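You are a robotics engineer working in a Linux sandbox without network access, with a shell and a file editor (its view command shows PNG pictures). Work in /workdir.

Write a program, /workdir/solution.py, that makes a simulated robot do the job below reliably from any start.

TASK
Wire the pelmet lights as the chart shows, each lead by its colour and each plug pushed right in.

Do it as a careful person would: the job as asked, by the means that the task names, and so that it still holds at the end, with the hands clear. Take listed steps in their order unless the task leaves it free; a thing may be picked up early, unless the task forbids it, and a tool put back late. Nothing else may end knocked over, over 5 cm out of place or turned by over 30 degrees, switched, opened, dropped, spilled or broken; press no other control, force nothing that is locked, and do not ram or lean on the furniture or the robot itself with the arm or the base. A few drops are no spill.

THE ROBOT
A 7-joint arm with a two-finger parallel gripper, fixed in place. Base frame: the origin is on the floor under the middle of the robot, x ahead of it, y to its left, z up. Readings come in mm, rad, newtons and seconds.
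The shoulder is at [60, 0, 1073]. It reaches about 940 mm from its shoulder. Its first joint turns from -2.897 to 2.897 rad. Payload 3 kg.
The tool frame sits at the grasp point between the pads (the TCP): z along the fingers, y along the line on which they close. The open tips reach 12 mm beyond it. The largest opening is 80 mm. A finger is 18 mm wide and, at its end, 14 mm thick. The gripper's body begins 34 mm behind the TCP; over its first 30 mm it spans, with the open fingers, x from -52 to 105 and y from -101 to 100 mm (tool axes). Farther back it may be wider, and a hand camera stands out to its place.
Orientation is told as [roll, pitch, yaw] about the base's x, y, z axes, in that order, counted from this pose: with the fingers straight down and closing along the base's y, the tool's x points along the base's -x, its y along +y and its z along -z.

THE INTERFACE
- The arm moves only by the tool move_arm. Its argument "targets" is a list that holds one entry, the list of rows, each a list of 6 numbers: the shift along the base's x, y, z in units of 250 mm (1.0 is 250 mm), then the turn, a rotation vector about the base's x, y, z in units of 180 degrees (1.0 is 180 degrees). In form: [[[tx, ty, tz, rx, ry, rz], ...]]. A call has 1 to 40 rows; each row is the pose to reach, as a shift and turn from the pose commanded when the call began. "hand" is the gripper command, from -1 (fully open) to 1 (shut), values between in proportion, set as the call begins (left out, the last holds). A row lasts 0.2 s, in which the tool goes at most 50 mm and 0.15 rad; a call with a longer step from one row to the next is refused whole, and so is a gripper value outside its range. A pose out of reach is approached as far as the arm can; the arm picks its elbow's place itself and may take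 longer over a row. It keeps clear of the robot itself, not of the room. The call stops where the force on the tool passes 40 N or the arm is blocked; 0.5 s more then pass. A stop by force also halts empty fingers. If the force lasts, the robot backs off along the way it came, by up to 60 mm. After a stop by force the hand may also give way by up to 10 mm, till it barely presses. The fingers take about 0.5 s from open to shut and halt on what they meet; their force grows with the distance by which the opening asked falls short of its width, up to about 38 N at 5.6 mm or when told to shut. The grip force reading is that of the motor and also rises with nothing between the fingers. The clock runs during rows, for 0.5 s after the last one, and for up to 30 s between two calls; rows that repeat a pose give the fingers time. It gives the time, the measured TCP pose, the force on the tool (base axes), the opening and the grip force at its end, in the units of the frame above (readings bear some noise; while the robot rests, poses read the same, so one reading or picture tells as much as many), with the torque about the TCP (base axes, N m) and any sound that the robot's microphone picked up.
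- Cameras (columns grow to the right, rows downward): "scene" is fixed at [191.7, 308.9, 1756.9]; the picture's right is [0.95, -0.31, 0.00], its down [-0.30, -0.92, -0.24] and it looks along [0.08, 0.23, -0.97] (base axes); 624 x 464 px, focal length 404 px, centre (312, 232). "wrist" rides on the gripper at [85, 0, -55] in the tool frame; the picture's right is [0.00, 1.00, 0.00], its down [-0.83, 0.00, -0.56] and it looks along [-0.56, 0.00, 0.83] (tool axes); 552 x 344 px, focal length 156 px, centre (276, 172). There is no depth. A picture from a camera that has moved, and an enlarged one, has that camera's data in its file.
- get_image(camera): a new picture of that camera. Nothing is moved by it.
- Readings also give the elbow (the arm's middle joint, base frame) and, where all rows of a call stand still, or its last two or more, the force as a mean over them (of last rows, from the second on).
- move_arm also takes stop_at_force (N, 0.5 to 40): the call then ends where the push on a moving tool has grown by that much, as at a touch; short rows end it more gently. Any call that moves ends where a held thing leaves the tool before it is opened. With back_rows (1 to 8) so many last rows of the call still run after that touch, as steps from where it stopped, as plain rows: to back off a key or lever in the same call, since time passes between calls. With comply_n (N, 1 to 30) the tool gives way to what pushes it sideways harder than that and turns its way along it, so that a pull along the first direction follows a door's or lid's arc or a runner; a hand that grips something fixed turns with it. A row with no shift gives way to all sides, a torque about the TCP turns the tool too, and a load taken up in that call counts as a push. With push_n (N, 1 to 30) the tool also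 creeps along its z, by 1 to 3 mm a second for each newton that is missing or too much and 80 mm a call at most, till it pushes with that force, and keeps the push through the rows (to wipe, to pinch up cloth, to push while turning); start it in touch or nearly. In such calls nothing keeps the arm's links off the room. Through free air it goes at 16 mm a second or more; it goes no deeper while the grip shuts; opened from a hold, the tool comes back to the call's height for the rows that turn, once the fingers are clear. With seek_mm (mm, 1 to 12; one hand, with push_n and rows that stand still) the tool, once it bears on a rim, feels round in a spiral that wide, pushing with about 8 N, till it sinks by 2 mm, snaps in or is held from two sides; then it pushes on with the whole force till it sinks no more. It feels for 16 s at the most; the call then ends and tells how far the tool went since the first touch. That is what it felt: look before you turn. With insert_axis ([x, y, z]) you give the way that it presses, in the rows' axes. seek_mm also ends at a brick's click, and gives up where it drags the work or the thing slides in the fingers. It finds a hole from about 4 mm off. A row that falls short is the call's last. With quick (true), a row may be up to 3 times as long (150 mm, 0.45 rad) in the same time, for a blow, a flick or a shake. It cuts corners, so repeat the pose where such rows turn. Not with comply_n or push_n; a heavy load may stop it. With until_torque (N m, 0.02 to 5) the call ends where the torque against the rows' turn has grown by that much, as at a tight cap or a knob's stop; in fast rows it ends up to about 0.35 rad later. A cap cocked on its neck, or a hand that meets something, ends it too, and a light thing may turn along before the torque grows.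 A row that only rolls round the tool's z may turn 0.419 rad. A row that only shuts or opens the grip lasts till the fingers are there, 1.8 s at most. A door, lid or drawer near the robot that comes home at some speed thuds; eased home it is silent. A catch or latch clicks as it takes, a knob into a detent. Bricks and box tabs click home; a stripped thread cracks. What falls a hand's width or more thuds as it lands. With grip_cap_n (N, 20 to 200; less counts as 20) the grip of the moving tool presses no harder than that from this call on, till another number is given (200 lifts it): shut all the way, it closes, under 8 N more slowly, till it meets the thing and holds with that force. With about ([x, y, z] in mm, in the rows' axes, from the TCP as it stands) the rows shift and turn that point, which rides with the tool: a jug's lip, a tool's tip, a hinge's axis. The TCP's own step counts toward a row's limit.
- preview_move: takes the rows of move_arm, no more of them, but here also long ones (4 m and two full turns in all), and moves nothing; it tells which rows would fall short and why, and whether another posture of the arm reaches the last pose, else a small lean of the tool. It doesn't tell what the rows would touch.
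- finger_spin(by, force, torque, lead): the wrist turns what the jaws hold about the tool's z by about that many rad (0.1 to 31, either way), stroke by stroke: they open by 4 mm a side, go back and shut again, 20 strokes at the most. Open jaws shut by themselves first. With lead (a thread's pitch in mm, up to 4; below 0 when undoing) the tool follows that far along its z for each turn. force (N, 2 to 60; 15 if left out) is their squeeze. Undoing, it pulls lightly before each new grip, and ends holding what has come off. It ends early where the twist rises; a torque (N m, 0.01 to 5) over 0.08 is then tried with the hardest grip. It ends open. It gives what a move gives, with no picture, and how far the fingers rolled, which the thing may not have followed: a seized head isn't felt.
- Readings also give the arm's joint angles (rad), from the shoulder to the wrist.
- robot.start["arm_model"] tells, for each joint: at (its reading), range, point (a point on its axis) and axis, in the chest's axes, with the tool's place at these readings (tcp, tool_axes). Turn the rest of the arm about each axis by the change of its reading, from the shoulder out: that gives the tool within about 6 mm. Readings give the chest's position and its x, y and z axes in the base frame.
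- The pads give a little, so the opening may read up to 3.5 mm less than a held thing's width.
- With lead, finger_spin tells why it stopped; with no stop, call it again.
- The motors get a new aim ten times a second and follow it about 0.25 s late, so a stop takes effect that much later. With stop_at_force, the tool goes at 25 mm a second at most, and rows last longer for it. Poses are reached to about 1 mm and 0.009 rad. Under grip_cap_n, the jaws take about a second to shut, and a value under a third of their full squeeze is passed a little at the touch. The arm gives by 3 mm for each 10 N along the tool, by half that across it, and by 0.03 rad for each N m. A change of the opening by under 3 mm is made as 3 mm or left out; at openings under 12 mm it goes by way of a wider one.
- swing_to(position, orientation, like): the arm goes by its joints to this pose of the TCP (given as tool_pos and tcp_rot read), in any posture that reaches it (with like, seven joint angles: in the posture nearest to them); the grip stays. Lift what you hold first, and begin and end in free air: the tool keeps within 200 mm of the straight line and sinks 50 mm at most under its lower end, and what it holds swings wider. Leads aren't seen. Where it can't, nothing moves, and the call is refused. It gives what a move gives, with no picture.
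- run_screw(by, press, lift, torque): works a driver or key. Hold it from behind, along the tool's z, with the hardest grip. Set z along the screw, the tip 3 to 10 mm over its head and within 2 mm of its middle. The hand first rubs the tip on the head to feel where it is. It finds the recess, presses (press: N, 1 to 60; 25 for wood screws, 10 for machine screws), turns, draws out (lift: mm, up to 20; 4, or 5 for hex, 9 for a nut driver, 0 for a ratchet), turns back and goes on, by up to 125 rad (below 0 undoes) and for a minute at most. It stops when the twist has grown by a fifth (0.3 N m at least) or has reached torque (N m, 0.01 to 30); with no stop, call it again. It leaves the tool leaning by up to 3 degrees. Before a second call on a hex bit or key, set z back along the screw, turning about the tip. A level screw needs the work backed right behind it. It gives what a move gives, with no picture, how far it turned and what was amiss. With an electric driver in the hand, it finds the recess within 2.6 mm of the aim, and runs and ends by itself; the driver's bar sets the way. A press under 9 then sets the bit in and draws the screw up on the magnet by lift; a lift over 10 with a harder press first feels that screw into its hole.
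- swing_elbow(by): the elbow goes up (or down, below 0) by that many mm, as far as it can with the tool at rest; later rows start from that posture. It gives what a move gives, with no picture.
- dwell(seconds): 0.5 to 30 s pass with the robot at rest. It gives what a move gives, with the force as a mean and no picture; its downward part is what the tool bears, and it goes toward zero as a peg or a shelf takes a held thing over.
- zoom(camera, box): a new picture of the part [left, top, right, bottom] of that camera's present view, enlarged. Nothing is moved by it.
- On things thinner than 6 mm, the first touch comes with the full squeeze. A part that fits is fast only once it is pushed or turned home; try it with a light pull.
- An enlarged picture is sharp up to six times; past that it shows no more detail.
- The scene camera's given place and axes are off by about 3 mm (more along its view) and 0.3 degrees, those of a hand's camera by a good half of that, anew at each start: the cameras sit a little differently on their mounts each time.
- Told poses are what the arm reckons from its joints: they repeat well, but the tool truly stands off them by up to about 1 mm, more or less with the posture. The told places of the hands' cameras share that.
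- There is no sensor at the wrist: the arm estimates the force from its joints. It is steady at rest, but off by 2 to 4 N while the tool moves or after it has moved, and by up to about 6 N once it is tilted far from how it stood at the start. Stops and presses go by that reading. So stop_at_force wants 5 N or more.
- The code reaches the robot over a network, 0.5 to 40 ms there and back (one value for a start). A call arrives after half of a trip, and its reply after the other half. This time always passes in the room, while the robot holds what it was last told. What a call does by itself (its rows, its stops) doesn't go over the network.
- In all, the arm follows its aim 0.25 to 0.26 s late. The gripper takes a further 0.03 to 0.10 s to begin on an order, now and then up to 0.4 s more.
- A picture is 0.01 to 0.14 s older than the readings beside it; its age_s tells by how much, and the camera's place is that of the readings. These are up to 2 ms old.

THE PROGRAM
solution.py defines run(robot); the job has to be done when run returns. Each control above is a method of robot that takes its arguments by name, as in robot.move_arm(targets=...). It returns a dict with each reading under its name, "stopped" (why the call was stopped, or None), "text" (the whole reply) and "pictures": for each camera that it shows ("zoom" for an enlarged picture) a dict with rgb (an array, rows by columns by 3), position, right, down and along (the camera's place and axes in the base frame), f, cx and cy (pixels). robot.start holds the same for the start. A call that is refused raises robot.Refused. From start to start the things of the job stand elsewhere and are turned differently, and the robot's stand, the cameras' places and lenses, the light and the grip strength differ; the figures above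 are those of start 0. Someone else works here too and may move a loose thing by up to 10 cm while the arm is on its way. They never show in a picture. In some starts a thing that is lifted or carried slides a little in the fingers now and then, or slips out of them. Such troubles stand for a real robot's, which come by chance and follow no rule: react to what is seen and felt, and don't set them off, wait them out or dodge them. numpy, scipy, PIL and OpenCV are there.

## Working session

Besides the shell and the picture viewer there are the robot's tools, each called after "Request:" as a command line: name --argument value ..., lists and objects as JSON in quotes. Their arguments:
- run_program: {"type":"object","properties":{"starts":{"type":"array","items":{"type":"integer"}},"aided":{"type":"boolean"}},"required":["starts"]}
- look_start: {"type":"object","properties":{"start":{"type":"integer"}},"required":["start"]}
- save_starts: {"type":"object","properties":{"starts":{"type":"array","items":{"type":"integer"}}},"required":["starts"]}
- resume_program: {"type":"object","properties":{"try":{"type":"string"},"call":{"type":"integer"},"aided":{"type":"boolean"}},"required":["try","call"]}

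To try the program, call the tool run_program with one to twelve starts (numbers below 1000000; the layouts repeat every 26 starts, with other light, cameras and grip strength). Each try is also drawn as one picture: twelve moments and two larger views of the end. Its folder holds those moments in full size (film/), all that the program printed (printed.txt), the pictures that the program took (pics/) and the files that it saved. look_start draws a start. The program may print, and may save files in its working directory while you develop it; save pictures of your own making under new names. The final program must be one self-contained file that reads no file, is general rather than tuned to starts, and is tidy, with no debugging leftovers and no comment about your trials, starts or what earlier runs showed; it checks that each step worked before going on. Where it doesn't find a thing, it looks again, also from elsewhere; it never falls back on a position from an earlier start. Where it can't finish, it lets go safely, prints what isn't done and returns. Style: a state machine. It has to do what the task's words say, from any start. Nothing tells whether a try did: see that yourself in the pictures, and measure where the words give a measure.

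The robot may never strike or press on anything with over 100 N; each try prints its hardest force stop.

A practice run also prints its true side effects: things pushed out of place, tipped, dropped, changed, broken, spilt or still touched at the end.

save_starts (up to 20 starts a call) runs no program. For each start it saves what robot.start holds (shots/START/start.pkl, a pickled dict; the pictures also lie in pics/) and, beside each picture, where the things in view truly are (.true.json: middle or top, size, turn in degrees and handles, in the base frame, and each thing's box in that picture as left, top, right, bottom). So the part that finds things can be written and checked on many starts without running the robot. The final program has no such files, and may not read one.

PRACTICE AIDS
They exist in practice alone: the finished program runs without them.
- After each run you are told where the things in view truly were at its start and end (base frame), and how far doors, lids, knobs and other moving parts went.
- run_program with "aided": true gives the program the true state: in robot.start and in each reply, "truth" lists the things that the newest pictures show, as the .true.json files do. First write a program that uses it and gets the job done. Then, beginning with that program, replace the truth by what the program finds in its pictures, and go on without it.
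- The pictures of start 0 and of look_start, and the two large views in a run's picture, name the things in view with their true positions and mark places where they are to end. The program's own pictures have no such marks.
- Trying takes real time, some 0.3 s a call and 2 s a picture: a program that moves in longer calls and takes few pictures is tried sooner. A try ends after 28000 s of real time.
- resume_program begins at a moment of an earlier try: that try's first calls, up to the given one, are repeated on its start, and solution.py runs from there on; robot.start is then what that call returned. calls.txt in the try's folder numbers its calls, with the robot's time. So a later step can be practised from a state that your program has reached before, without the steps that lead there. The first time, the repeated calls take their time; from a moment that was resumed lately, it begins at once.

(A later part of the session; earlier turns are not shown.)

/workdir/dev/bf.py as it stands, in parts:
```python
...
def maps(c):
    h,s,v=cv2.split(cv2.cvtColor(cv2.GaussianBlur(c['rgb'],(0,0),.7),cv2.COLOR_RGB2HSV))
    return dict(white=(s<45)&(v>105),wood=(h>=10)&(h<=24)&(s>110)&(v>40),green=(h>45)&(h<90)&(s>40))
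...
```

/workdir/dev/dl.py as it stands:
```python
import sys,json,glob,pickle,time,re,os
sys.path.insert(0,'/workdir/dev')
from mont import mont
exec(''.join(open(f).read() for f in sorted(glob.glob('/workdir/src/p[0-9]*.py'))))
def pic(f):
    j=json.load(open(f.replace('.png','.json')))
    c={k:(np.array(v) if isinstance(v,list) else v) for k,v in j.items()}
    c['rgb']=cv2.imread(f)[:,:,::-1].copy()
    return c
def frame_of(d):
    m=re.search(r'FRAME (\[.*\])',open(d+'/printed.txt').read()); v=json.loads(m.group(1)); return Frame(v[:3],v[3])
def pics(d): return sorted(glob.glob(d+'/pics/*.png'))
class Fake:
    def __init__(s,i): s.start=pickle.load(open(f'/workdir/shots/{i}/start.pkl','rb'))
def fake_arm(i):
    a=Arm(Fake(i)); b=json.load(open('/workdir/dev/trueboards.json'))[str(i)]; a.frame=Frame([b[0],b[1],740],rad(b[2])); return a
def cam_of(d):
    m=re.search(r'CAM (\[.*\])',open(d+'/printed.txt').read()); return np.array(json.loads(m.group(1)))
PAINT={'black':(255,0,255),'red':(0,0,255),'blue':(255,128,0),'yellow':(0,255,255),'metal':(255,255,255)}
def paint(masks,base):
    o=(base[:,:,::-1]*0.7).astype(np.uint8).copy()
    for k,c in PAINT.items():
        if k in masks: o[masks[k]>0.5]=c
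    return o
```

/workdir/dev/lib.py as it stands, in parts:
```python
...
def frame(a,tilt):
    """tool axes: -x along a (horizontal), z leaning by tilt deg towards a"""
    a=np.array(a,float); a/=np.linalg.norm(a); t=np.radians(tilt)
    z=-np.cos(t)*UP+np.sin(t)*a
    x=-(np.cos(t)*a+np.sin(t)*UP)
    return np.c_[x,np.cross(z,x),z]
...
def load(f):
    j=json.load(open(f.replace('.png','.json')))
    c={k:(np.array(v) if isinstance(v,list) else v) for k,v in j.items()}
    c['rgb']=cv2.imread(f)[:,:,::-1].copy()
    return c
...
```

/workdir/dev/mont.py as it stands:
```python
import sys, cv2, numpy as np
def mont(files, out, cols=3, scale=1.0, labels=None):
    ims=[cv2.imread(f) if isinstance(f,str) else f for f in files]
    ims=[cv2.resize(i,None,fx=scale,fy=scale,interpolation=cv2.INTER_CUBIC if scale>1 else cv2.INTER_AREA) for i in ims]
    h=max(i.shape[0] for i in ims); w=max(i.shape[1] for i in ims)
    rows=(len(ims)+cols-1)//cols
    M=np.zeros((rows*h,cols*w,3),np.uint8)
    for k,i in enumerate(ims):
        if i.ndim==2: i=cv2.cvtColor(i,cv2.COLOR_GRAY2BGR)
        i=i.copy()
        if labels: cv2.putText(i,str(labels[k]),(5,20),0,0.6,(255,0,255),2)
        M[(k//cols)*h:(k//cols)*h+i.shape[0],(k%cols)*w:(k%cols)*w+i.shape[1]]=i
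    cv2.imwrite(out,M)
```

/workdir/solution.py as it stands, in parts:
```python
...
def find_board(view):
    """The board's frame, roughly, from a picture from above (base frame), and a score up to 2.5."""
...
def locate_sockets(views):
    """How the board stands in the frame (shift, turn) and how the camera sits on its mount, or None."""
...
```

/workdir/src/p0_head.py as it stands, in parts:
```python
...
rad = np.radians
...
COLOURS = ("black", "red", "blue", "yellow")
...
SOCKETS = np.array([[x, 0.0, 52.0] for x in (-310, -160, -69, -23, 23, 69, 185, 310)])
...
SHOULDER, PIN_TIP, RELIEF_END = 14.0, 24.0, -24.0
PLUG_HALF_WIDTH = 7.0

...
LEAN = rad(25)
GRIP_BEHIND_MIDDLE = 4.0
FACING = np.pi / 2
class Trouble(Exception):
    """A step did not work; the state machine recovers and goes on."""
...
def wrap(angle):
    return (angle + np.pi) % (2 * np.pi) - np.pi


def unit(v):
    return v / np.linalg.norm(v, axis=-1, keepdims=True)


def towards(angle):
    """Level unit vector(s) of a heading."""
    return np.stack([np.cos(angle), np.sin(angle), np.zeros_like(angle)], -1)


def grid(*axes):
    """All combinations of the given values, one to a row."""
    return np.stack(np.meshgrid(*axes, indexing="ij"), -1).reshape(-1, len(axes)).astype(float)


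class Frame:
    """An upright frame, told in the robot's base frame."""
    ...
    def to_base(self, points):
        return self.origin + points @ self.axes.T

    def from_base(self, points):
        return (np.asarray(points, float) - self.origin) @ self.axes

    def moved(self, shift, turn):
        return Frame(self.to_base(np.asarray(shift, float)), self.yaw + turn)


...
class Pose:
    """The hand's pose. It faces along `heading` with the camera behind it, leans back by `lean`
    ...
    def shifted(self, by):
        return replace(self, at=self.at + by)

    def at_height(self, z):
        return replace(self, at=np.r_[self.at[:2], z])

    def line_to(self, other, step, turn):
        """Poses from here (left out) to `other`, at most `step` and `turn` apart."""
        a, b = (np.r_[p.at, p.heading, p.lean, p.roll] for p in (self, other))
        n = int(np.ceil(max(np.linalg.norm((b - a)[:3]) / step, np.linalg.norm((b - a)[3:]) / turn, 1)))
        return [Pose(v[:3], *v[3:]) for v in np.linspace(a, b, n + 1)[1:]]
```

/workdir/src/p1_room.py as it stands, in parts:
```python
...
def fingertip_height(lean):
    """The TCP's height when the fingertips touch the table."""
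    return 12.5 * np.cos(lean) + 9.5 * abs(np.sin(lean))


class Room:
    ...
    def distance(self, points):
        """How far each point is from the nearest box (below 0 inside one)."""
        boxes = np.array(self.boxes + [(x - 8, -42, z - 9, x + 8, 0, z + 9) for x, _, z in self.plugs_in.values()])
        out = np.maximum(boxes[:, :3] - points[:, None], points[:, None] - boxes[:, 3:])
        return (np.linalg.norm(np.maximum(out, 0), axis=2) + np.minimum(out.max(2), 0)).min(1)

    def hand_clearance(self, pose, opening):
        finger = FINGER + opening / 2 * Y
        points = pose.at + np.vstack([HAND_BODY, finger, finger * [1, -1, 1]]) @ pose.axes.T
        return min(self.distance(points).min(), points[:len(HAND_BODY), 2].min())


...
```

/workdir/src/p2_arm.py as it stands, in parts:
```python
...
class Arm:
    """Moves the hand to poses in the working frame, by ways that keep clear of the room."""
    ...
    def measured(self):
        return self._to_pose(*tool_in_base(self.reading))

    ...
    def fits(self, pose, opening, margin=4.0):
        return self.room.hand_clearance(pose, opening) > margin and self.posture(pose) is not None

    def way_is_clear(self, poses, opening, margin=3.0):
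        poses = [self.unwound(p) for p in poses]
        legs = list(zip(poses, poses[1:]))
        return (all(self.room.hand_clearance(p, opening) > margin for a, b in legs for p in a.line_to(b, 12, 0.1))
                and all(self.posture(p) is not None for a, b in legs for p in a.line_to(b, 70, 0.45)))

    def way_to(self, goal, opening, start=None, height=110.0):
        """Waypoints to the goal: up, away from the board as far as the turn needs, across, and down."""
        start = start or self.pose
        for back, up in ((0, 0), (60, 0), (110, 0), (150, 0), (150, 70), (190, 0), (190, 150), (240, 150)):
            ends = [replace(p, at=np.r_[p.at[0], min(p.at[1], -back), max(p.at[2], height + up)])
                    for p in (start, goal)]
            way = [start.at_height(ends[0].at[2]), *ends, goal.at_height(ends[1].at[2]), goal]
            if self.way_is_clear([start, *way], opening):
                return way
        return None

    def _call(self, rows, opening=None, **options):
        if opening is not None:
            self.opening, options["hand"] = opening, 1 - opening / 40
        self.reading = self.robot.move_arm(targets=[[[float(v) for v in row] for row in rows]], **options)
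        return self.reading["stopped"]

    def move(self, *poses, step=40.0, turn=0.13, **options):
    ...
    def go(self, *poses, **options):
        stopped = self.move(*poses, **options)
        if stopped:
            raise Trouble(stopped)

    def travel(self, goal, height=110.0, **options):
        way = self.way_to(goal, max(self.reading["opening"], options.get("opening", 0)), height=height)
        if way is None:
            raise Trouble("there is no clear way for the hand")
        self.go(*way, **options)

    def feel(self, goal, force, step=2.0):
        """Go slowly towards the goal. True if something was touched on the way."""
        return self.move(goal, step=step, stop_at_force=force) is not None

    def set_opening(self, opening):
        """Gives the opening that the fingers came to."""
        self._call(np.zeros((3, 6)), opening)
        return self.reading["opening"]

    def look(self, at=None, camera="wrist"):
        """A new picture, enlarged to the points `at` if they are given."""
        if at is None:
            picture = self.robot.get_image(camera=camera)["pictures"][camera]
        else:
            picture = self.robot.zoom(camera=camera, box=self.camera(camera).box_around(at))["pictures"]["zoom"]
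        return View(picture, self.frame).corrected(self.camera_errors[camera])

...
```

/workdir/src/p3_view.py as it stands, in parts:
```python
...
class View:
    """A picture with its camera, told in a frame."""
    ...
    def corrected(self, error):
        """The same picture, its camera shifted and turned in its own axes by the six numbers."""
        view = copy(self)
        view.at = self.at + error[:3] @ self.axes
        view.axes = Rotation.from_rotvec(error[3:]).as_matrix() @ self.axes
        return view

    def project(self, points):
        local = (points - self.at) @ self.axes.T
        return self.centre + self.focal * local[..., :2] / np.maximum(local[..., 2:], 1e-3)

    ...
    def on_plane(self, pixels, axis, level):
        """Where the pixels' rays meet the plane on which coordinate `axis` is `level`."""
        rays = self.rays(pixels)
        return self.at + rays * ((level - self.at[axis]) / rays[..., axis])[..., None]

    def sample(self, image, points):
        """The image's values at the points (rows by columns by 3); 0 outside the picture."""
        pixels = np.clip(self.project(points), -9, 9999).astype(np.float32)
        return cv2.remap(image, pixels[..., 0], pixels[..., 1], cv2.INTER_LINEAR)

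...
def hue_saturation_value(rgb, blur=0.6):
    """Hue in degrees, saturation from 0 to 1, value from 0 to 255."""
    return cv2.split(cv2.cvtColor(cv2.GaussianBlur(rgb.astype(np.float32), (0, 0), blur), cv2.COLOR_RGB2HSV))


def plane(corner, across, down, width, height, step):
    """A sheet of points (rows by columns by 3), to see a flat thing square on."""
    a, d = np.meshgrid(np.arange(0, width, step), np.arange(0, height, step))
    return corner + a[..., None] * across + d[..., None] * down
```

View /workdir/dev/m0.png

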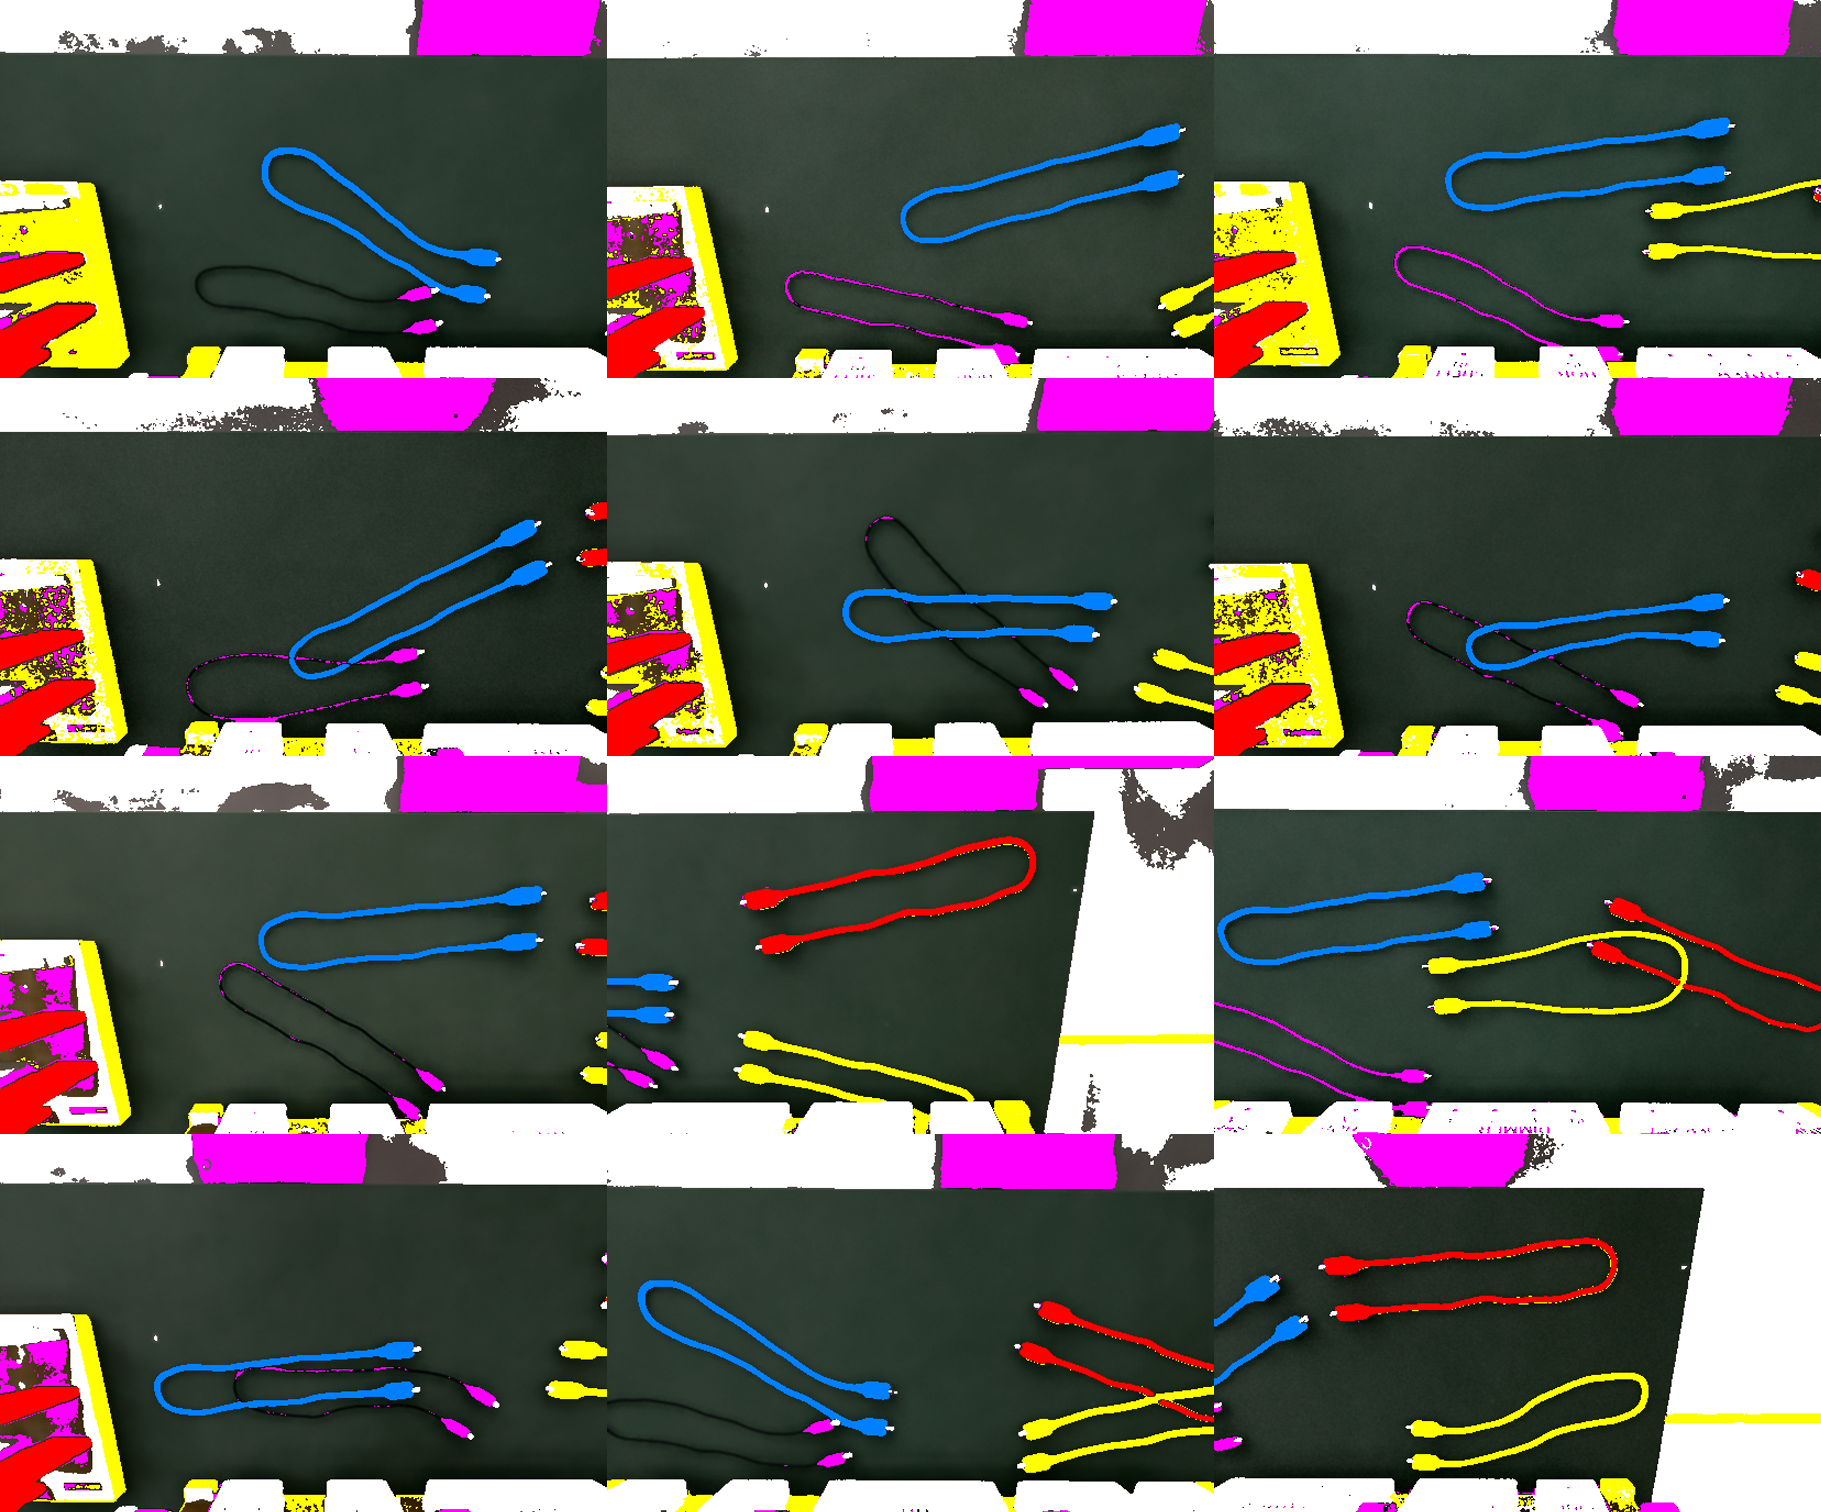

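```bash
cd /workdir && cat > src/p5_table.py <<'E'

# ------------------------------------------------------------------------------ plugs in pictures

def blurred(image, sigma):
    return cv2.GaussianBlur(image.astype(np.float32), (0, 0), sigma)


def disc(radius):
    return cv2.getStructuringElement(cv2.MORPH_ELLIPSE, (2 * radius + 1, 2 * radius + 1))


def widened(mask, radius):
    return cv2.dilate(mask.astype(np.uint8), disc(radius)) > 0


def mean_around(image, where, sigma):
    """The image's local mean over the pixels `where`."""
    return ((blurred(image * where, sigma) + 1e-3 * (image * where).sum() / (where.sum() + 1))
            / (blurred(where, sigma) + 1e-3))


def lead_masks(rgb):
    """Where each lead's colour shows, where the green table does, and where a pin may glint."""
    hue, saturation, value = hue_saturation_value(rgb)
    chroma = saturation * value
    tinted = (saturation > 0.45) & (value > 28) & (chroma > 0.42 * cv2.dilate(chroma, disc(2)))
    masks = {"red": tinted & ((hue < 24) | (hue > 335)), "blue": tinted & (hue > 192) & (hue < 250),
             "yellow": tinted & (hue > 36) & (hue < 68)}
    coloured = masks["red"] | masks["blue"] | masks["yellow"]
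    red, green, blue = cv2.split(blurred(rgb, 0.6))
    greenness = green - (red + blue) / 2
    masks["table"] = (hue > 85) & (hue < 185) & (greenness > 0.12 * green + 2)
    light, tint = (image / (mean_around(image, masks["table"], 9) + 1) for image in (green, greenness))
    masks["black"] = ~widened(coloured, 2) & (tint + 0.5 * light < 0.8) & (light < 1.3)
    masks["pin"] = ~coloured & (light > 1.3) & (greenness < 0.12 * green)
    return masks


@dataclass(frozen=True, eq=False)
class Plug:
    """A plug: the middle of its body, where its pin points, and how far the pin is raised."""
    colour: str
    at: np.ndarray
    heading: float
    pitch: float = 0.0

    def point(self, along):
        return self.at + along * (np.cos(self.pitch) * towards(self.heading) + np.sin(self.pitch) * Z)

    def surroundings(self, reach):
        return self.at + grid([-reach, reach], [-reach, reach], [-reach / 2, reach / 2])


ROUNDING = 2.0


def body_edges():
    """Points on the edges of the plug's body, less its rounding; each edge's direction and its corner."""
    half = np.array([SHOULDER, PLUG_HALF_WIDTH, PLUG_HALF_WIDTH]) - ROUNDING
    rows = []
    for axis, count in ((0, 8), (1, 4), (2, 4)):
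        direction = np.eye(3)[axis]
        for corner in np.insert(grid([-1, 1], [-1, 1]), axis, 0, axis=1):
            rows += [(half * (corner + t * direction), direction, corner) for t in np.linspace(-1, 1, count)]
    return np.array(rows).transpose(1, 0, 2)


BODY_EDGES = body_edges()


def outline_match(view, mask, poses, margin):
    """For each pose (x, y, z, heading, pitch), the share of the body's outline that bounds the mask."""
    points, directions, corners = BODY_EDGES
    axes = Rotation.from_euler("ZY", poses[:, 3:] * [1, -1]).as_matrix()
    rays = unit(points - (view.at - poses[:, None, :3]) @ axes)
    normals = np.cross(rays, directions)
    weights = np.linalg.norm(normals, axis=2)
    normals *= (np.sign((normals * corners).sum(2)) / (weights + 1e-6))[..., None]
    weights *= (normals * corners).min(2) > -0.02
    inside, outside = (view.sample(mask, poses[:, None, :3] + (points + r * normals) @ axes.transpose(0, 2, 1))
                       for r in (ROUNDING - margin, ROUNDING + margin))
    return (weights * inside * (1 - outside)).sum(1) / weights.sum(1)


def fit_plug(sights, guess, spread):
    """The plug near the guess whose outline fits the (view, mask) pairs best, and how well (up to 1).

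    `spread` holds the first steps of the search: along the plug, across it, up, turning and pitching.
    """
    pose = np.r_[guess.at, guess.heading, guess.pitch]
    steps = grid(*[[0, -s, s] if s else [0] for s in spread])
    steps[:, :3] = Frame(yaw=guess.heading).to_base(steps[:, :3])
    for scale, margin in ((1, 2.4), (0.5, 1.6), (0.25, 1.0), (0.1, 0.6)):
        soft = [(view, blurred(mask, 0.5 * margin * view.focal / np.linalg.norm(view.at - guess.at)))
                for view, mask in sights]
        for _ in range(6):
            poses = pose + scale * steps
            scores = np.mean([outline_match(view, mask, poses, margin) for view, mask in soft], 0)
            pose = poses[scores.argmax()]
            if scores.argmax() == 0:
                break
    match = min(outline_match(view, mask.astype(np.float32), pose[None], 1.8)[0] for view, mask in sights)
    return Plug(guess.colour, pose[:3], *pose[3:]), match


# ------------------------------------------------------------------------------ the table from above

MAP_CORNER = np.array([-470.0, -350.0, 3.0])
MAP = plane(MAP_CORNER, X, Y, 920, 362, 1.0)


def on_map(image, points):
    """The values of a map (1 mm to a pixel) at the points; 0 outside it."""
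    cells = np.round(points[..., :2] - MAP_CORNER[:2]).astype(int)
    within = np.all((cells >= 0) & (cells < image.shape[::-1]), -1)
    return image[cells[..., 1] * within, cells[..., 0] * within] * within


def body_templates():
    """For each heading: a filter that answers to a plug's body, but less to a wider heap."""
    offsets = plane(-18 * (X + Y), X, Y, 37, 37, 1.0)
    for heading in rad(np.arange(0, 180, 15)):
        along, across = np.abs(offsets @ towards(heading)), np.abs(offsets @ towards(heading + FACING))
        body, beside = (along < 12) & (across < 6), (along < 12) & (across > 11) & (across < 14)
        yield heading, (body / body.sum() - 0.3 * beside / beside.sum()).astype(np.float32)


class Survey:
    """The table as the views from above show it: a map of each lead, and its loose plugs."""

    def __init__(self, views, plugs_in):
        self.views, self.plugs_in = views, plugs_in
        self.masks = [lead_masks(view.rgb) for view in views]
        layers = [self._layers(view, masks) for view, masks in zip(views, self.masks)]
        nearest = np.argmin([np.abs(MAP[..., 0] - view.at[0]) for view in views], 0)
        self.maps = {name: np.choose(nearest, [layer[name] for layer in layers]) for name in layers[0]}
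        self.table = self._table_top()
        self.maps = {name: layer & self.table for name, layer in self.maps.items()}
        self.edge_distance = cv2.distanceTransform(np.pad(self.table, ((1, 0), (1, 1))).astype(np.uint8),
                                                   cv2.DIST_L2, 5)[1:, 1:-1]
        self.plugs = {colour: self._find_plugs(colour) for colour in COLOURS}

    @staticmethod
    def _layers(view, masks):
        layers = {name: view.sample(mask.astype(np.float32), MAP) > 0.5 for name, mask in masks.items()}
        others = widened(layers["red"] | layers["blue"] | layers["yellow"] | layers["pin"], 3)
        green = view.sample(blurred(view.rgb[..., 1], 0.5), MAP)
        light = np.minimum(green / (mean_around(green, layers["table"] & ~others, 12) + 1), 1)
        light[others] = 0
        thin = light < 0.76 * cv2.morphologyEx(light, cv2.MORPH_CLOSE, disc(5))
        layers["black"] |= thin & ~others
        return layers

    def _table_top(self):
        green = cv2.morphologyEx(self.maps["table"].astype(np.uint8), cv2.MORPH_OPEN, disc(6))
        if not green.any():
            raise Trouble("the table does not show")
        top = cv2.fillConvexPoly(np.zeros_like(green), cv2.convexHull(cv2.findNonZero(green)), 1)
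        return cv2.erode(top, disc(2)) > 0

    def nearest_view(self, point):
        return int(np.argmin([abs(view.at[0] - point[0]) for view in self.views]))

    def outline(self, plug, margin):
        """The part of the map that the plug covers, as the nearest view sees it."""
        body = Frame(plug.at, plug.heading).to_base(grid(*[[-h, h] for h in (SHOULDER, 7, 7)]))
        view = self.views[self.nearest_view(plug.at)]
        corners = view.on_plane(view.project(np.vstack([body, plug.point(PIN_TIP), plug.point(RELIEF_END)])), 2, 3)
        hull = cv2.convexHull(np.round(corners - MAP_CORNER)[:, :2].astype(np.int32))
        return widened(cv2.fillConvexPoly(np.zeros(MAP.shape[:2], np.uint8), hull, 1), margin)

    def _find_plugs(self, colour):
        seated = [plug for plug in self.plugs_in.values() if plug.colour == colour]
        mask = self.maps[colour].copy()
        for plug in seated:
            mask &= ~self.outline(plug, 5)
        headings, filters = zip(*body_templates())
        answers = np.array([cv2.filter2D(mask.astype(np.float32), -1, f) for f in filters])
        best, found = answers.max(0), []
        for _ in range(5):
            cell = np.unravel_index(best.argmax(), best.shape)
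            if best[cell] < 0.6:
                break
            guess = Plug(colour, MAP[cell] + 4 * Z, headings[answers[:, cell[0], cell[1]].argmax()])
            n = self.nearest_view(guess.at)
            plug, match = fit_plug([(self.views[n], self.masks[n][colour])], guess, (2, 2, 0, rad(8), 0))
            best[self.outline(guess, 4)] = 0
            if match > 0.45 and all(np.linalg.norm(plug.at - other.at) > 12 for _, other in found):
                ends = [(self._points_ahead(p, n), p) for p in (plug, replace(plug, heading=plug.heading + np.pi))]
                found.append((match, max(ends, key=lambda end: end[0])[1]))
        return [plug for _, plug in sorted(found, key=lambda f: -f[0])][:2 - len(seated)]

    def _points_ahead(self, plug, n):
        """How much speaks for the pin lying ahead and the cable behind."""
        def share(name, first, last):
            line = np.array([[plug.point(along) for along in np.linspace(first, last, 8)]])
            return self.views[n].sample(widened(self.masks[n][name], 1).astype(np.float32), line).mean()

        return share("pin", 16, 25) + share(plug.colour, -18, -28) + share(plug.colour, -28, -38)

    def others(self, colour):
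        return np.any([self.maps[c] for c in COLOURS if c != colour], 0)

    def trace(self, plug, step=6.0, beams=150):
        """The cable's course from the plug on: places and headings, `step` apart, as far as it shows."""
        own = np.clip(1.5 * blurred(self.maps[plug.colour], 1.2), 0, 1)
        worth = np.maximum(2 * own - 1, np.where(widened(self.others(plug.colour), 4) | ~self.table, -0.15, -1))
        worth = np.pad(worth[:-1], ((0, 1), (0, 0))) + 0.15
        view = self.views[self.nearest_view(plug.at)]
        start = view.on_plane(view.project(plug.point(RELIEF_END)), 2, 3)
        turns = rad(np.array([0, -6, 6, -13, 13, -22, 22, -33, 33]))
        paths, scores, best = np.array([[[*start, plug.heading + np.pi]]]), np.zeros(1), (0.0, None)
        for _ in range(int(CABLE_LENGTH / step)):
            headings = paths[:, -1, 3:] + turns
            ahead = paths[:, -1, None, :3] + step * towards(headings)
            gain = sum(on_map(worth, ahead - back * towards(headings)) - 0.15 for back in (0, step / 2)) / 2
            totals = (scores[:, None] + gain - 2.5 * turns ** 2).ravel()
            ends = np.c_[ahead.reshape(-1, 3), headings.ravel()]
            order = np.argsort(-totals)
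            _, distinct = np.unique(np.round(ends[order] / [2, 2, 1, 0.2]), axis=0, return_index=True)
            keep = order[np.sort(distinct)[:beams]]
            paths, scores = np.concatenate([paths[keep // len(turns)], ends[keep, None]], 1), totals[keep]
            if scores[0] > best[0] or best[1] is None:
                best = scores[0], paths[0]
        return best[1]
E
sed -i 's/^PLUG_HALF_WIDTH = 7.0/PLUG_HALF_WIDTH = 7.0\nCABLE_LENGTH = 600.0/' src/p0_head.py
cat >> dev/dl.py <<'E'
def draw_survey(S,traces=True):
    base=np.zeros(MAP.shape,np.uint8)
    nearest=np.argmin([np.abs(MAP[...,0]-v.at[0]) for v in S.views],0)
    for n,v in enumerate(S.views): base[nearest==n]=np.clip(v.sample(v.rgb,MAP)*1.5,0,255)[nearest==n]
    o=base[:,:,::-1].copy()
    for k,c in PAINT.items():
        if k in S.maps: o[S.maps[k]]=(np.array(c)*0.6)
    P=lambda p:tuple(int(round(t)) for t in (p[:2]-MAP_CORNER[:2]))
    for c in COLOURS:
        for k,p in enumerate(S.plugs[c]):
            cv2.arrowedLine(o,P(p.point(-14)),P(p.point(30)),(255,255,255),1,tipLength=0.2)
        ends=S.plugs[c]+[p for p in S.plugs_in.values() if p.colour==c]
        if traces and ends:
            t=S.trace(ends[0])
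            for q in t: cv2.circle(o,P(q),1,(0,255,0),-1)
    return o[::-1].copy()
E
cat > dev/a1.py <<'E'
exec(open('/workdir/dev/dl.py').read())
ims=[]
for s in (7,9,12,14,19,20,23):
    d=f'runs/010_start{s}'; F=frame_of(d).moved([0,0,-2],0)
    z=[f for f in pics(d) if 'zoom' in f][1:]
    t=time.time()
    S=Survey([View(pic(f),F).corrected(cam_of(d)) for f in z],{})
    T=json.load(open(glob.glob(f'shots/{s}/pics/*scene.true.json')[0]))['things']
    err=[]
    for c in COLOURS:
        tr=[F.from_base(x['centre']) for x in T if x['name']==c+' plug']
        err+=[round(min([np.linalg.norm((p.at-q)[:2]) for q in tr] or [-1]),1) for p in S.plugs[c]]
    print(s,round(time.time()-t,1),np.array(err),[len(S.trace(S.plugs[c][0]))*6 for c in COLOURS])
    ims.append(draw_survey(S))
mont(ims,'dev/m0.png',2,1)
E
python3 dev/a1.py
```

```text
7 1.1 [4.1 2.9 1.5 1.1 2.6 2.8 2.4 4.7] [594, 606, 594, 600]
9 1.0 [1.5 0.8 1.2 0.9 1.5 1.2 0.6] [588, 252, 594, 594]
12 1.0 [2.3 2.  2.1 1.4 1.4 0.4 0.7] [516, 594, 594, 600]
14 1.1 [1.5 0.5 2.1 1.6 1.2 2.6 1.1 1.1] [600, 594, 594, 600]
19 1.2 [2.  2.9 1.5 2.6 0.9 0.8 1.3 2.3] [600, 594, 594, 264]
20 1.2 [1.2 1.5 0.4 1.3 2.1 0.8 1.5] [594, 600, 594, 588]
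23 1.1 [5.  2.1 1.6 1.1 1.2 0.5 2.1 2.8] [600, 600, 594, 594]
```

View /workdir/dev/m0.png

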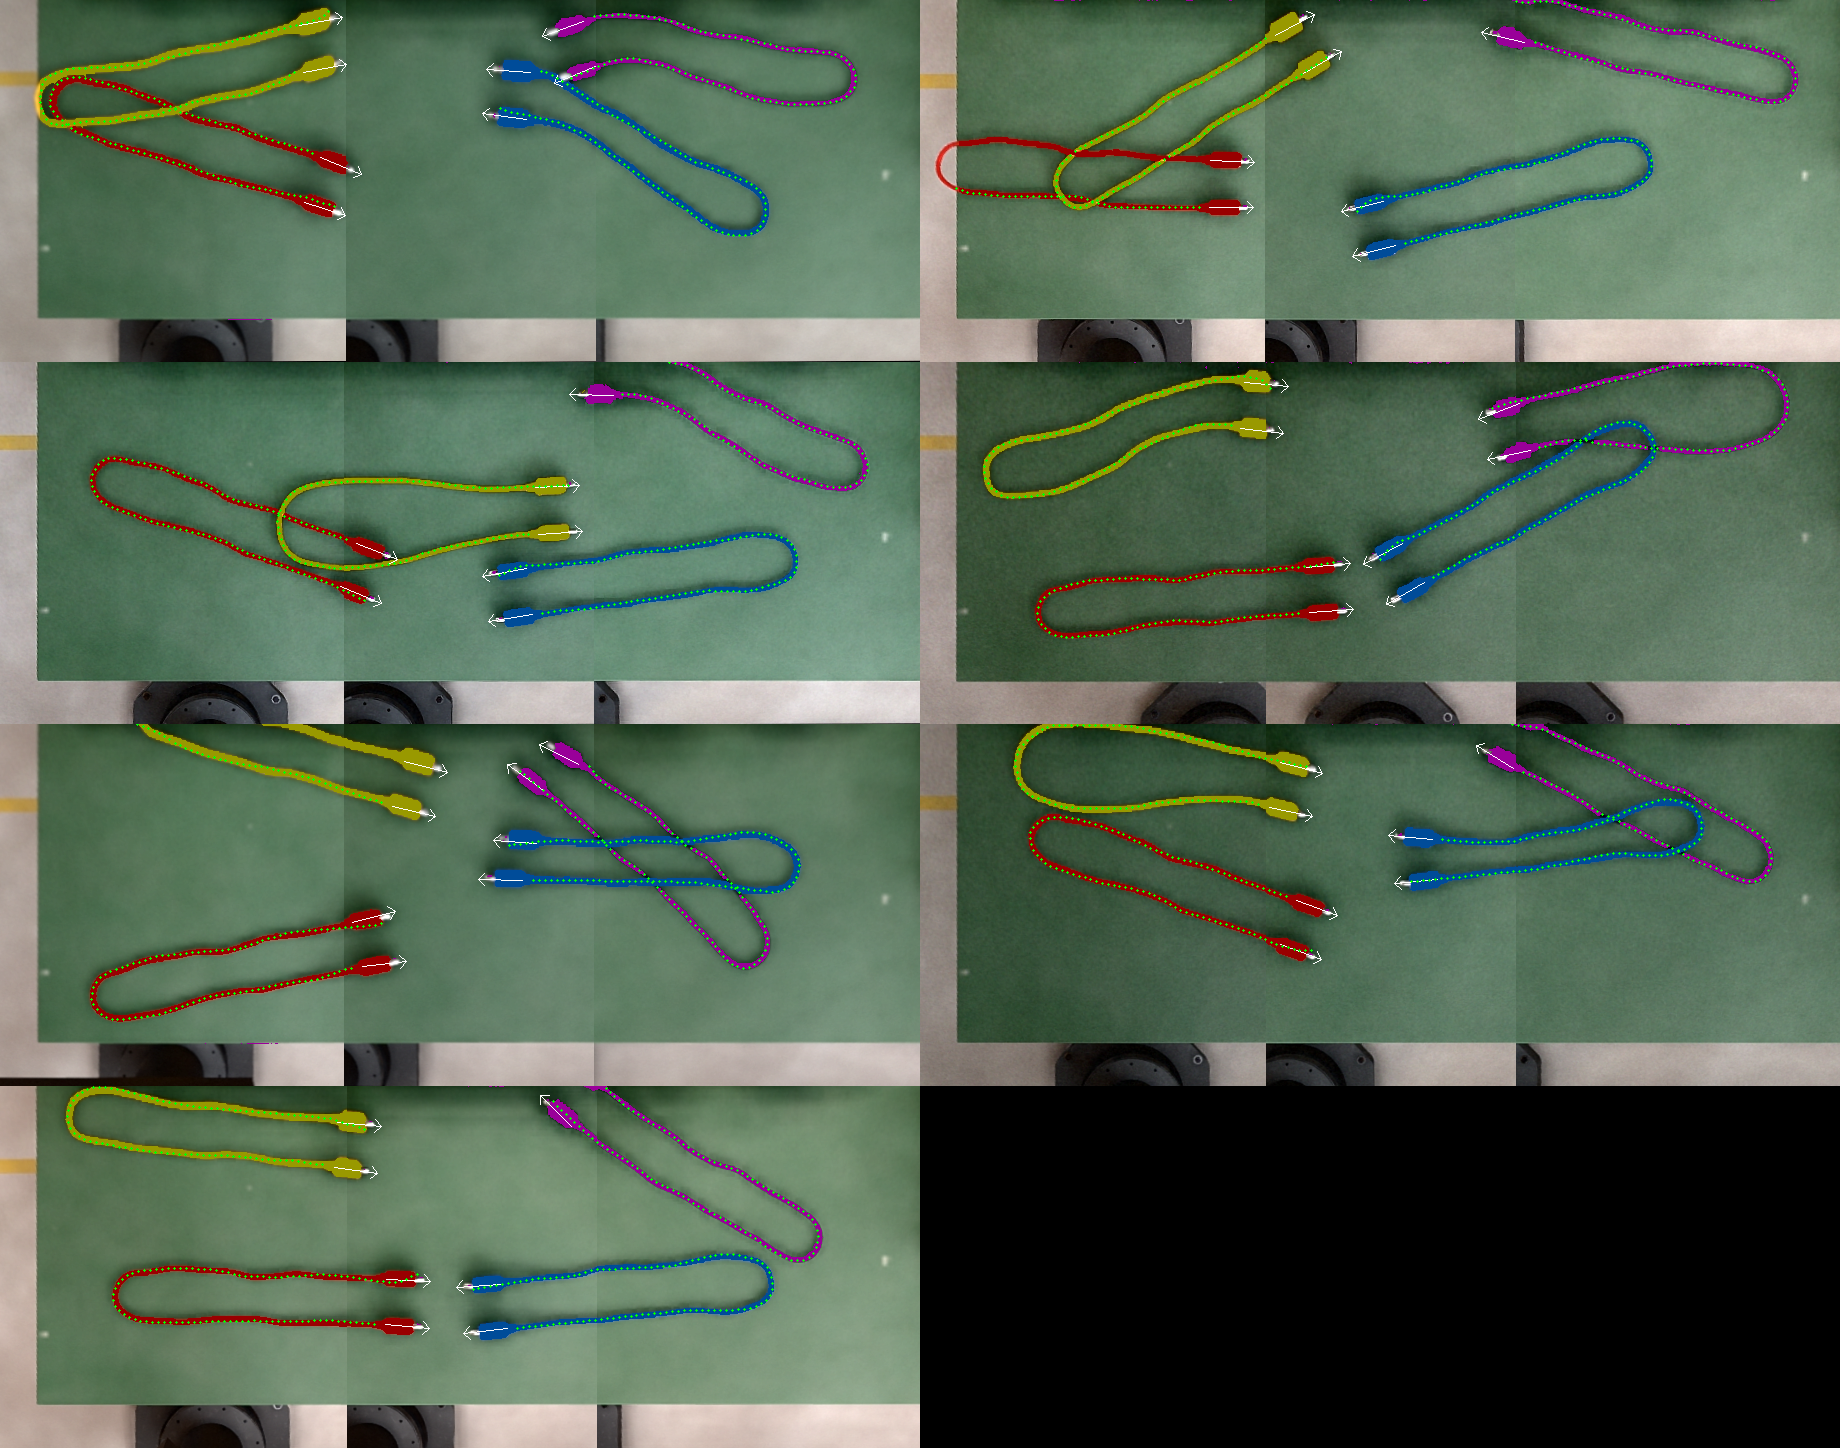

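```bash
cd /workdir && python3 - <<'E'
s=open('src/p2_arm.py').read()
i=s.index('    def way_to'); j=s.index('    def _call')
s=s[:i]+'''    def way_to(self, goal, opening, start=None, height=110.0):
        """Waypoints to the goal: up, away from the board as far as the turn needs, across, and down."""
        start = start or self.pose
        if not self.fits(goal, opening, 3):
            return None
        for back, up in ((0, 0), (60, 0), (120, 0), (150, 70), (190, 0), (190, 150)):
            for lean in (1, 0.5, 0):
                ends = [Pose(np.r_[p.at[0], np.clip(p.at[1], -200 if lean == 0 else -999, -back),
                                   max(p.at[2], height + up)], p.heading, lean * p.lean, lean * p.roll)
                        for p in (start, goal)]
                over = [p.at_height(max(p.at[2], height - 40 * (lean < 1))) for p in (start, goal)]
                way = [over[0], *ends, over[1], goal]
                if self.way_is_clear([start, *way], opening):
                    return way
        return None

'''+s[j:]
s=s.replace('''        legs = list(zip(poses, poses[1:]))
        return (all(self.room.hand_clearance(p, opening) > margin for a, b in legs for p in a.line_to(b, 12, 0.1))
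''','''        legs = list(zip(poses, poses[1:]))
        margin = min(margin, self.room.hand_clearance(poses[0], opening) - 1)
        return (all(self.room.hand_clearance(p, opening) > margin for a, b in legs for p in a.line_to(b, 12, 0.1))
''')
open('src/p2_arm.py','w').write(s)

s=open('src/p1_room.py').read()
s=s.replace('''        boxes = np.array(self.boxes + [(x - 8, -42, z - 9, x + 8, 0, z + 9) for x, _, z in self.plugs_in.values()])
''','''        plugs = [np.r_[SOCKETS[k] - [8, 42, 9], SOCKETS[k] + [8, 0, 9]] for k in self.plugs_in]
        boxes = np.array(self.boxes + plugs)
''')
open('src/p1_room.py','w').write(s)
s=open('src/p0_head.py').read()
s=s.replace('GRIP_BEHIND_MIDDLE = 4.0','GRIP_BEHIND_MIDDLE, GRIP_ABOVE_AXIS = 5.0, 10.0')
open('src/p0_head.py','w').write(s)
E
cat > src/p6_plan.py <<'E'

# -------------------------------------------------------------------------------- choosing a grip

HOVER = 70.0


@dataclass(frozen=True, eq=False)
class Grip:
    """A place to take hold of a lead: on the plug itself, or on the cable `slack` behind its middle."""
    colour: str
    pose: Pose
    opening: float
    plug: Plug = None
    slack: float = 0.0
    plug_ahead: bool = True


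def plug_grip(plug, twist=0.0, lean=LEAN, reverse=False):
    """The grip on a plug's body, the hand turned by `twist` from its axis (shutting turns the plug)."""
    at = plug.point(0 if twist or reverse else -GRIP_BEHIND_MIDDLE)
    at = at - (0 if reverse or not twist else GRIP_BEHIND_MIDDLE) * towards(plug.heading + twist)
    height = max(plug.at[2] - PLUG_HALF_WIDTH, 0) + fingertip_height(lean) + 1.7
    opening = 24 + 30 * abs(np.sin(twist))
    return Grip(plug.colour, Pose(np.r_[at[:2], height], plug.heading + twist + np.pi * reverse, lean), opening,
                plug, 0.0, not reverse)


def cable_grip(colour, at, to_plug, slack, twist, lean, reverse):
    pose = Pose(np.r_[at[:2], fingertip_height(lean) + 1], to_plug + twist + np.pi * reverse, lean)
    opening = 12 + (4.5 + 18 * abs(np.sin(twist))) / np.cos(twist)
    return Grip(colour, pose, opening, None, slack, not reverse)


def finger_zone(grip):
    """The patch of table that the open fingers cover and sweep as they shut."""
    wide = grip.opening / 2 + 15
    along = np.linspace(-10, 10, 8) + 8 * np.sin(grip.pose.lean)
    return Frame(grip.pose.at, grip.pose.heading).to_base(grid(along, np.linspace(-wide, wide, 25), [0]))


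def distance_to(mask):
    return cv2.distanceTransform((~mask).astype(np.uint8), cv2.DIST_L2, 5)


def stroke(points, width):
    """The part of the map under a line through the points."""
    line = np.round(points[:, :2] - MAP_CORNER[:2]).astype(np.int32)
    return cv2.polylines(np.zeros(MAP.shape[:2], np.uint8), [line], False, 1, width) > 0
E
cat > src/p7_hands.py <<'E'

# ------------------------------------------------------------------------------------ the handwork

def body_mask(view, colour):
    """Where a plug of the colour shows against the table, with the pale sheen on its top."""
    masks = lead_masks(view.rgb)
    if colour == "black":
        return masks["black"]
    return masks[colour]


def held_mask(view, colour):
    """Where a held plug of the colour shows against a white module."""
    if colour != "black":
        return lead_masks(view.rgb)[colour]
    value = hue_saturation_value(view.rgb)[2]
    return value < 0.3 * np.percentile(value, 85)


class Hands:
    """Takes hold of leads, lays them down and plugs them in, checking each step."""

    def __init__(self, arm):
        self.arm = arm

    def take_plug(self, grip):
        """Look from two heights, for the plug may have been moved or lie on a cable; then shut on it."""
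        arm, plug, sights = self.arm, grip.plug, []
        twist = wrap(grip.pose.heading - plug.heading - np.pi * (not grip.plug_ahead))
        twist = twist if abs(twist) > 1e-6 else 0.0
        arm.travel(grip.pose.shifted(HOVER * Z), opening=grip.opening)
        for height, spread in ((28, (3, 3, 0, rad(6), 0)), (0, (2, 1, 2, rad(3), rad(4)))):
            view = arm.look(plug.surroundings(36))
            sights.append((view, body_mask(view, plug.colour)))
            plug, match = fit_plug(sights, plug, spread)
            log("hover", plug, round(match, 2))
            if match < 0.45:
                raise Trouble(f"the {plug.colour} plug is not where it was seen")
            pose = plug_grip(plug, twist, grip.pose.lean, not grip.plug_ahead).pose
            arm.go(pose.shifted(max(height, 22) * Z))
        if arm.feel(pose, 8, 4) and arm.measured.at[2] > pose.at[2] + 3:
            raise Trouble("a finger came down on something")
        width = arm.set_opening(0)
        log("shut", width)
        if not 11.5 < width < 15:
            raise Trouble(f"the fingers shut to {width:.0f} mm, which is no plug")

    def take_cable(self, grip):
        arm, pose = self.arm, grip.pose
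        arm.travel(pose.shifted(HOVER * Z), opening=grip.opening)
        across = pose.at * [1, 1, 0] + 2.5 * Z + np.arange(-12, 12.1, 0.5)[:, None] * towards(pose.heading + FACING)
        view = arm.look(across[24] + grid([-36, 36], [-36, 36], [0]))
        cable = view.sample(lead_masks(view.rgb)[grip.colour].astype(np.float32), across[None])[0] > 0.5
        if cable.sum() < 4:
            raise Trouble(f"the {grip.colour} lead is not where it was seen")
        pose = replace(pose, at=np.r_[np.median(across[cable], 0)[:2], pose.at[2]])
        log("cable seen off by", pose.at - grip.pose.at, cable.sum())
        arm.go(pose.shifted(18 * Z))
        arm.feel(pose.shifted(-5 * Z), 7, 3)
        log("down", arm.measured.at[2] - pose.at[2] + 1)
        if arm.measured.at[2] > pose.at[2] + 8:
            raise Trouble("a finger came down on something")
        width = arm.set_opening(0)
        log("shut", width)
        if not 0.8 < width < 12:
            raise Trouble(f"the fingers shut to {width:.0f} mm, which is no cable")
E
cat > dev/log.py <<'E'


def log(*a):
    def f(v):
        if isinstance(v, Plug): return f"{v.colour}({v.at[0]:.1f},{v.at[1]:.1f},{v.at[2]:.1f} h{np.degrees(wrap(v.heading)):.0f} p{np.degrees(v.pitch):.1f})"
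        if isinstance(v, Pose): return f"({v.at[0]:.1f},{v.at[1]:.1f},{v.at[2]:.1f} h{np.degrees(wrap(v.heading)):.0f} l{np.degrees(v.lean):.0f} r{np.degrees(v.roll):.0f})"
        if isinstance(v, np.ndarray): return str(np.round(v, 1).tolist())
        if isinstance(v, (float, np.floating)): return f"{v:.2f}"
        return str(v)
    with open("log.txt", "a") as o: o.write(f"[{CALLS[0]}] " + " ".join(f(v) for v in a) + "\n")


CALLS = [0]


class Counted:
    def __init__(s, r): s.r = r; s.start = r.start; s.Refused = r.Refused
    def __getattr__(s, n):
        def call(**k):
            CALLS[0] += 1
            out = getattr(s.r, n)(**k)
            m = [l for l in out["text"].split("\n") if "heard" in l]
            if m or out.get("stopped"): log("   <", n, out.get("stopped"), m, out.get("force"))
            return out
        return call
E
cat > dev/x3.py <<'E'
def prelude(robot):
    import json
    arm=Arm(Counted(robot))
    F,s=find_board(View(robot.start['pictures']['scene'],Frame()))
    arm.frame=F
    views=[]
    for x,y,z,h,l in ((-170,-130,130,0,25),(-60,-150,140,55,10),(-110,-120,170,0,-20),(110,-120,170,0,-20),(60,-150,140,-55,10),(170,-130,130,0,25)):
        arm.travel(Pose(np.array([x,y,z],float),FACING+rad(h),rad(l)),height=140); views.append(arm.look())
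    r=locate_sockets(views)
    arm.frame=F.moved(r[0][:3],r[0][3]); log('FRAME',json.dumps([*arm.frame.origin,arm.frame.yaw]))
    arm.camera_errors['wrist']=r[1]; log('CAM',json.dumps(list(r[1])))
    return arm
def survey(arm):
    views=[]
    for x in (200,0,-200):
        arm.travel(Pose(np.array([x,-122,290.]),FACING,rad(-15)))
        views.append(arm.look(grid([x-260,x+260],[-335,20],[0])))
    S=Survey(views,{}); log('survey',*[p for c in COLOURS for p in S.plugs[c]])
    return S
def truth(arm,colour):
    r=arm.robot.get_image(camera='scene')
    log('truth',arm.pose,*[arm.frame.from_base(t['centre']) for t in r.get('truth',[]) if t['name']==colour+' plug'])
def run(robot):
    arm=prelude(robot); H=Hands(arm)
    for colour,n in (('blue',4),('red',10),('blue',22)):
        S=survey(arm)
        p=min(S.plugs[colour],key=lambda p:p.at[1]); t=S.trace(p)
        for rev in (False,True):
            g=cable_grip(colour,t[n],t[n,3]+np.pi,24+6*n,rad(0),0,rev)
            if arm.way_to(g.pose,g.opening): break
        log('grip',g.pose,g.slack,rev)
        try: H.take_cable(g)
        except Trouble as e: log(e); arm.set_opening(20); continue
        L=g.slack; P=arm.pose; d=towards(P.heading+np.pi*rev)
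        for h in (40,L+50):
            arm.go(P.shifted(h*Z),step=25); truth(arm,colour); arm.look(); log(arm.reading['opening'])
        arm.go(P.shifted(d*L+(L+40)*Z),P.shifted(d*20+10*Z),P.shifted(2*Z),step=25); truth(arm,colour)
        arm.set_opening(20)
    survey(arm)
E
cat > build.sh <<'E'
#!/bin/bash
# usage: build.sh [more files to append]
cd /workdir; cat src/p[0-9]*.py "$@" > solution.py
python3 -m py_compile solution.py && wc -l solution.py
E
./build.sh dev/log.py dev/x3.py
```

```text
951 solution.py
```

Request:
run_program --starts '[4,13]' --aided true

```text
start 4: the program ran to its end; ended at 112 s after 78 calls; force stops 0; side effects: none; picture: runs/011_start4/film.png
truly, at the start (base frame, mm): black lead middle [584.0, 570.0, 743.0]; black plug middle [443.0, 523.0, 747.0], turned -132.0 degrees; black plug middle [421.0, 564.0, 747.0], turned -171.0 degrees; red lead middle [113.0, 516.0, 743.0]; red plug middle [244.0, 425.0, 747.0], turned 75.0 degrees; red plug middle [264.0, 466.0, 747.0], turned -115.0 degrees; blue lead middle [579.0, 418.0, 743.0]; blue plug middle [420.0, 425.0, 747.0], turned -110.0 degrees; blue plug middle [429.0, 470.0, 747.0], turned -95.0 degrees; yellow lead middle [132.0, 643.0, 743.0]; yellow plug middle [240.0, 526.0, 747.0], turned -132.0 degrees; yellow plug middle [269.0, 562.0, 747.0], turned 74.0 degrees
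truly, at the end (base frame, mm): black lead middle [584.0, 570.0, 743.0]; black plug middle [443.0, 523.0, 747.0], turned -132.0 degrees; black plug middle [421.0, 564.0, 747.0], turned -171.0 degrees; red lead middle [104.0, 494.0, 743.0]; red plug middle [248.0, 434.0, 747.0], turned -20.0 degrees; red plug middle [264.0, 466.0, 747.0], turned -168.0 degrees; blue lead middle [557.0, 371.0, 754.0]; blue plug middle [426.0, 447.0, 747.0], turned -118.0 degrees; blue plug middle [434.0, 477.0, 747.0], turned -128.0 degrees; yellow lead middle [132.0, 643.0, 743.0]; yellow plug middle [240.0, 526.0, 747.0], turned -132.0 degrees; yellow plug middle [269.0, 562.0, 747.0], turned 74.0 degrees; wiring chart middle [325.0, 809.0, 1013.0], turned 0.0 degrees

start 13: the program crashed; ended at 83 s after 58 calls; force stops 0; side effects: none; picture: runs/011_start13/film.png
truly, at the start (base frame, mm): black lead middle [595.0, 549.0, 743.0]; black plug middle [438.0, 576.0, 747.0], turned -81.0 degrees; black plug middle [452.0, 619.0, 747.0], turned 74.0 degrees; red lead middle [126.0, 441.0, 743.0]; red plug middle [269.0, 372.0, 747.0], turned -5.0 degrees; red plug middle [284.0, 415.0, 747.0], turned -164.0 degrees; blue lead middle [580.0, 360.0, 742.0]; blue plug middle [434.0, 423.0, 747.0], turned 64.0 degrees; blue plug middle [458.0, 463.0, 747.0], turned 54.0 degrees; yellow lead middle [106.0, 535.0, 743.0]; yellow plug middle [265.0, 529.0, 747.0], turned -138.0 degrees; yellow plug middle [260.0, 574.0, 747.0], turned 32.0 degrees
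truly, at the end (base frame, mm): black lead middle [595.0, 549.0, 743.0]; black plug middle [438.0, 576.0, 747.0], turned -81.0 degrees; black plug middle [452.0, 619.0, 747.0], turned 74.0 degrees; red lead middle [122.0, 425.0, 743.0]; red plug middle [269.0, 372.0, 747.0], turned -18.0 degrees; red plug middle [284.0, 415.0, 747.0], turned -156.0 degrees; blue lead middle [560.0, 337.0, 737.0]; blue plug middle [432.0, 423.0, 747.0], turned 8.0 degrees; blue plug middle [458.0, 463.0, 747.0], turned 51.0 degrees; yellow lead middle [106.0, 535.0, 743.0]; yellow plug middle [265.0, 529.0, 747.0], turned -138.0 degrees; yellow plug middle [260.0, 574.0, 747.0], turned 32.0 degrees; wiring chart middle [318.0, 802.0, 1013.0], turned 0.0 degrees
Traceback (most recent call last):
  File "solution.py", line 941, in run
    g=cable_grip(colour,t[n],t[n,3]+np.pi,24+6*n,rad(0),0,rev)
                        ~^^^
IndexError: index 22 is out of bounds for axis 0 with size 22
```

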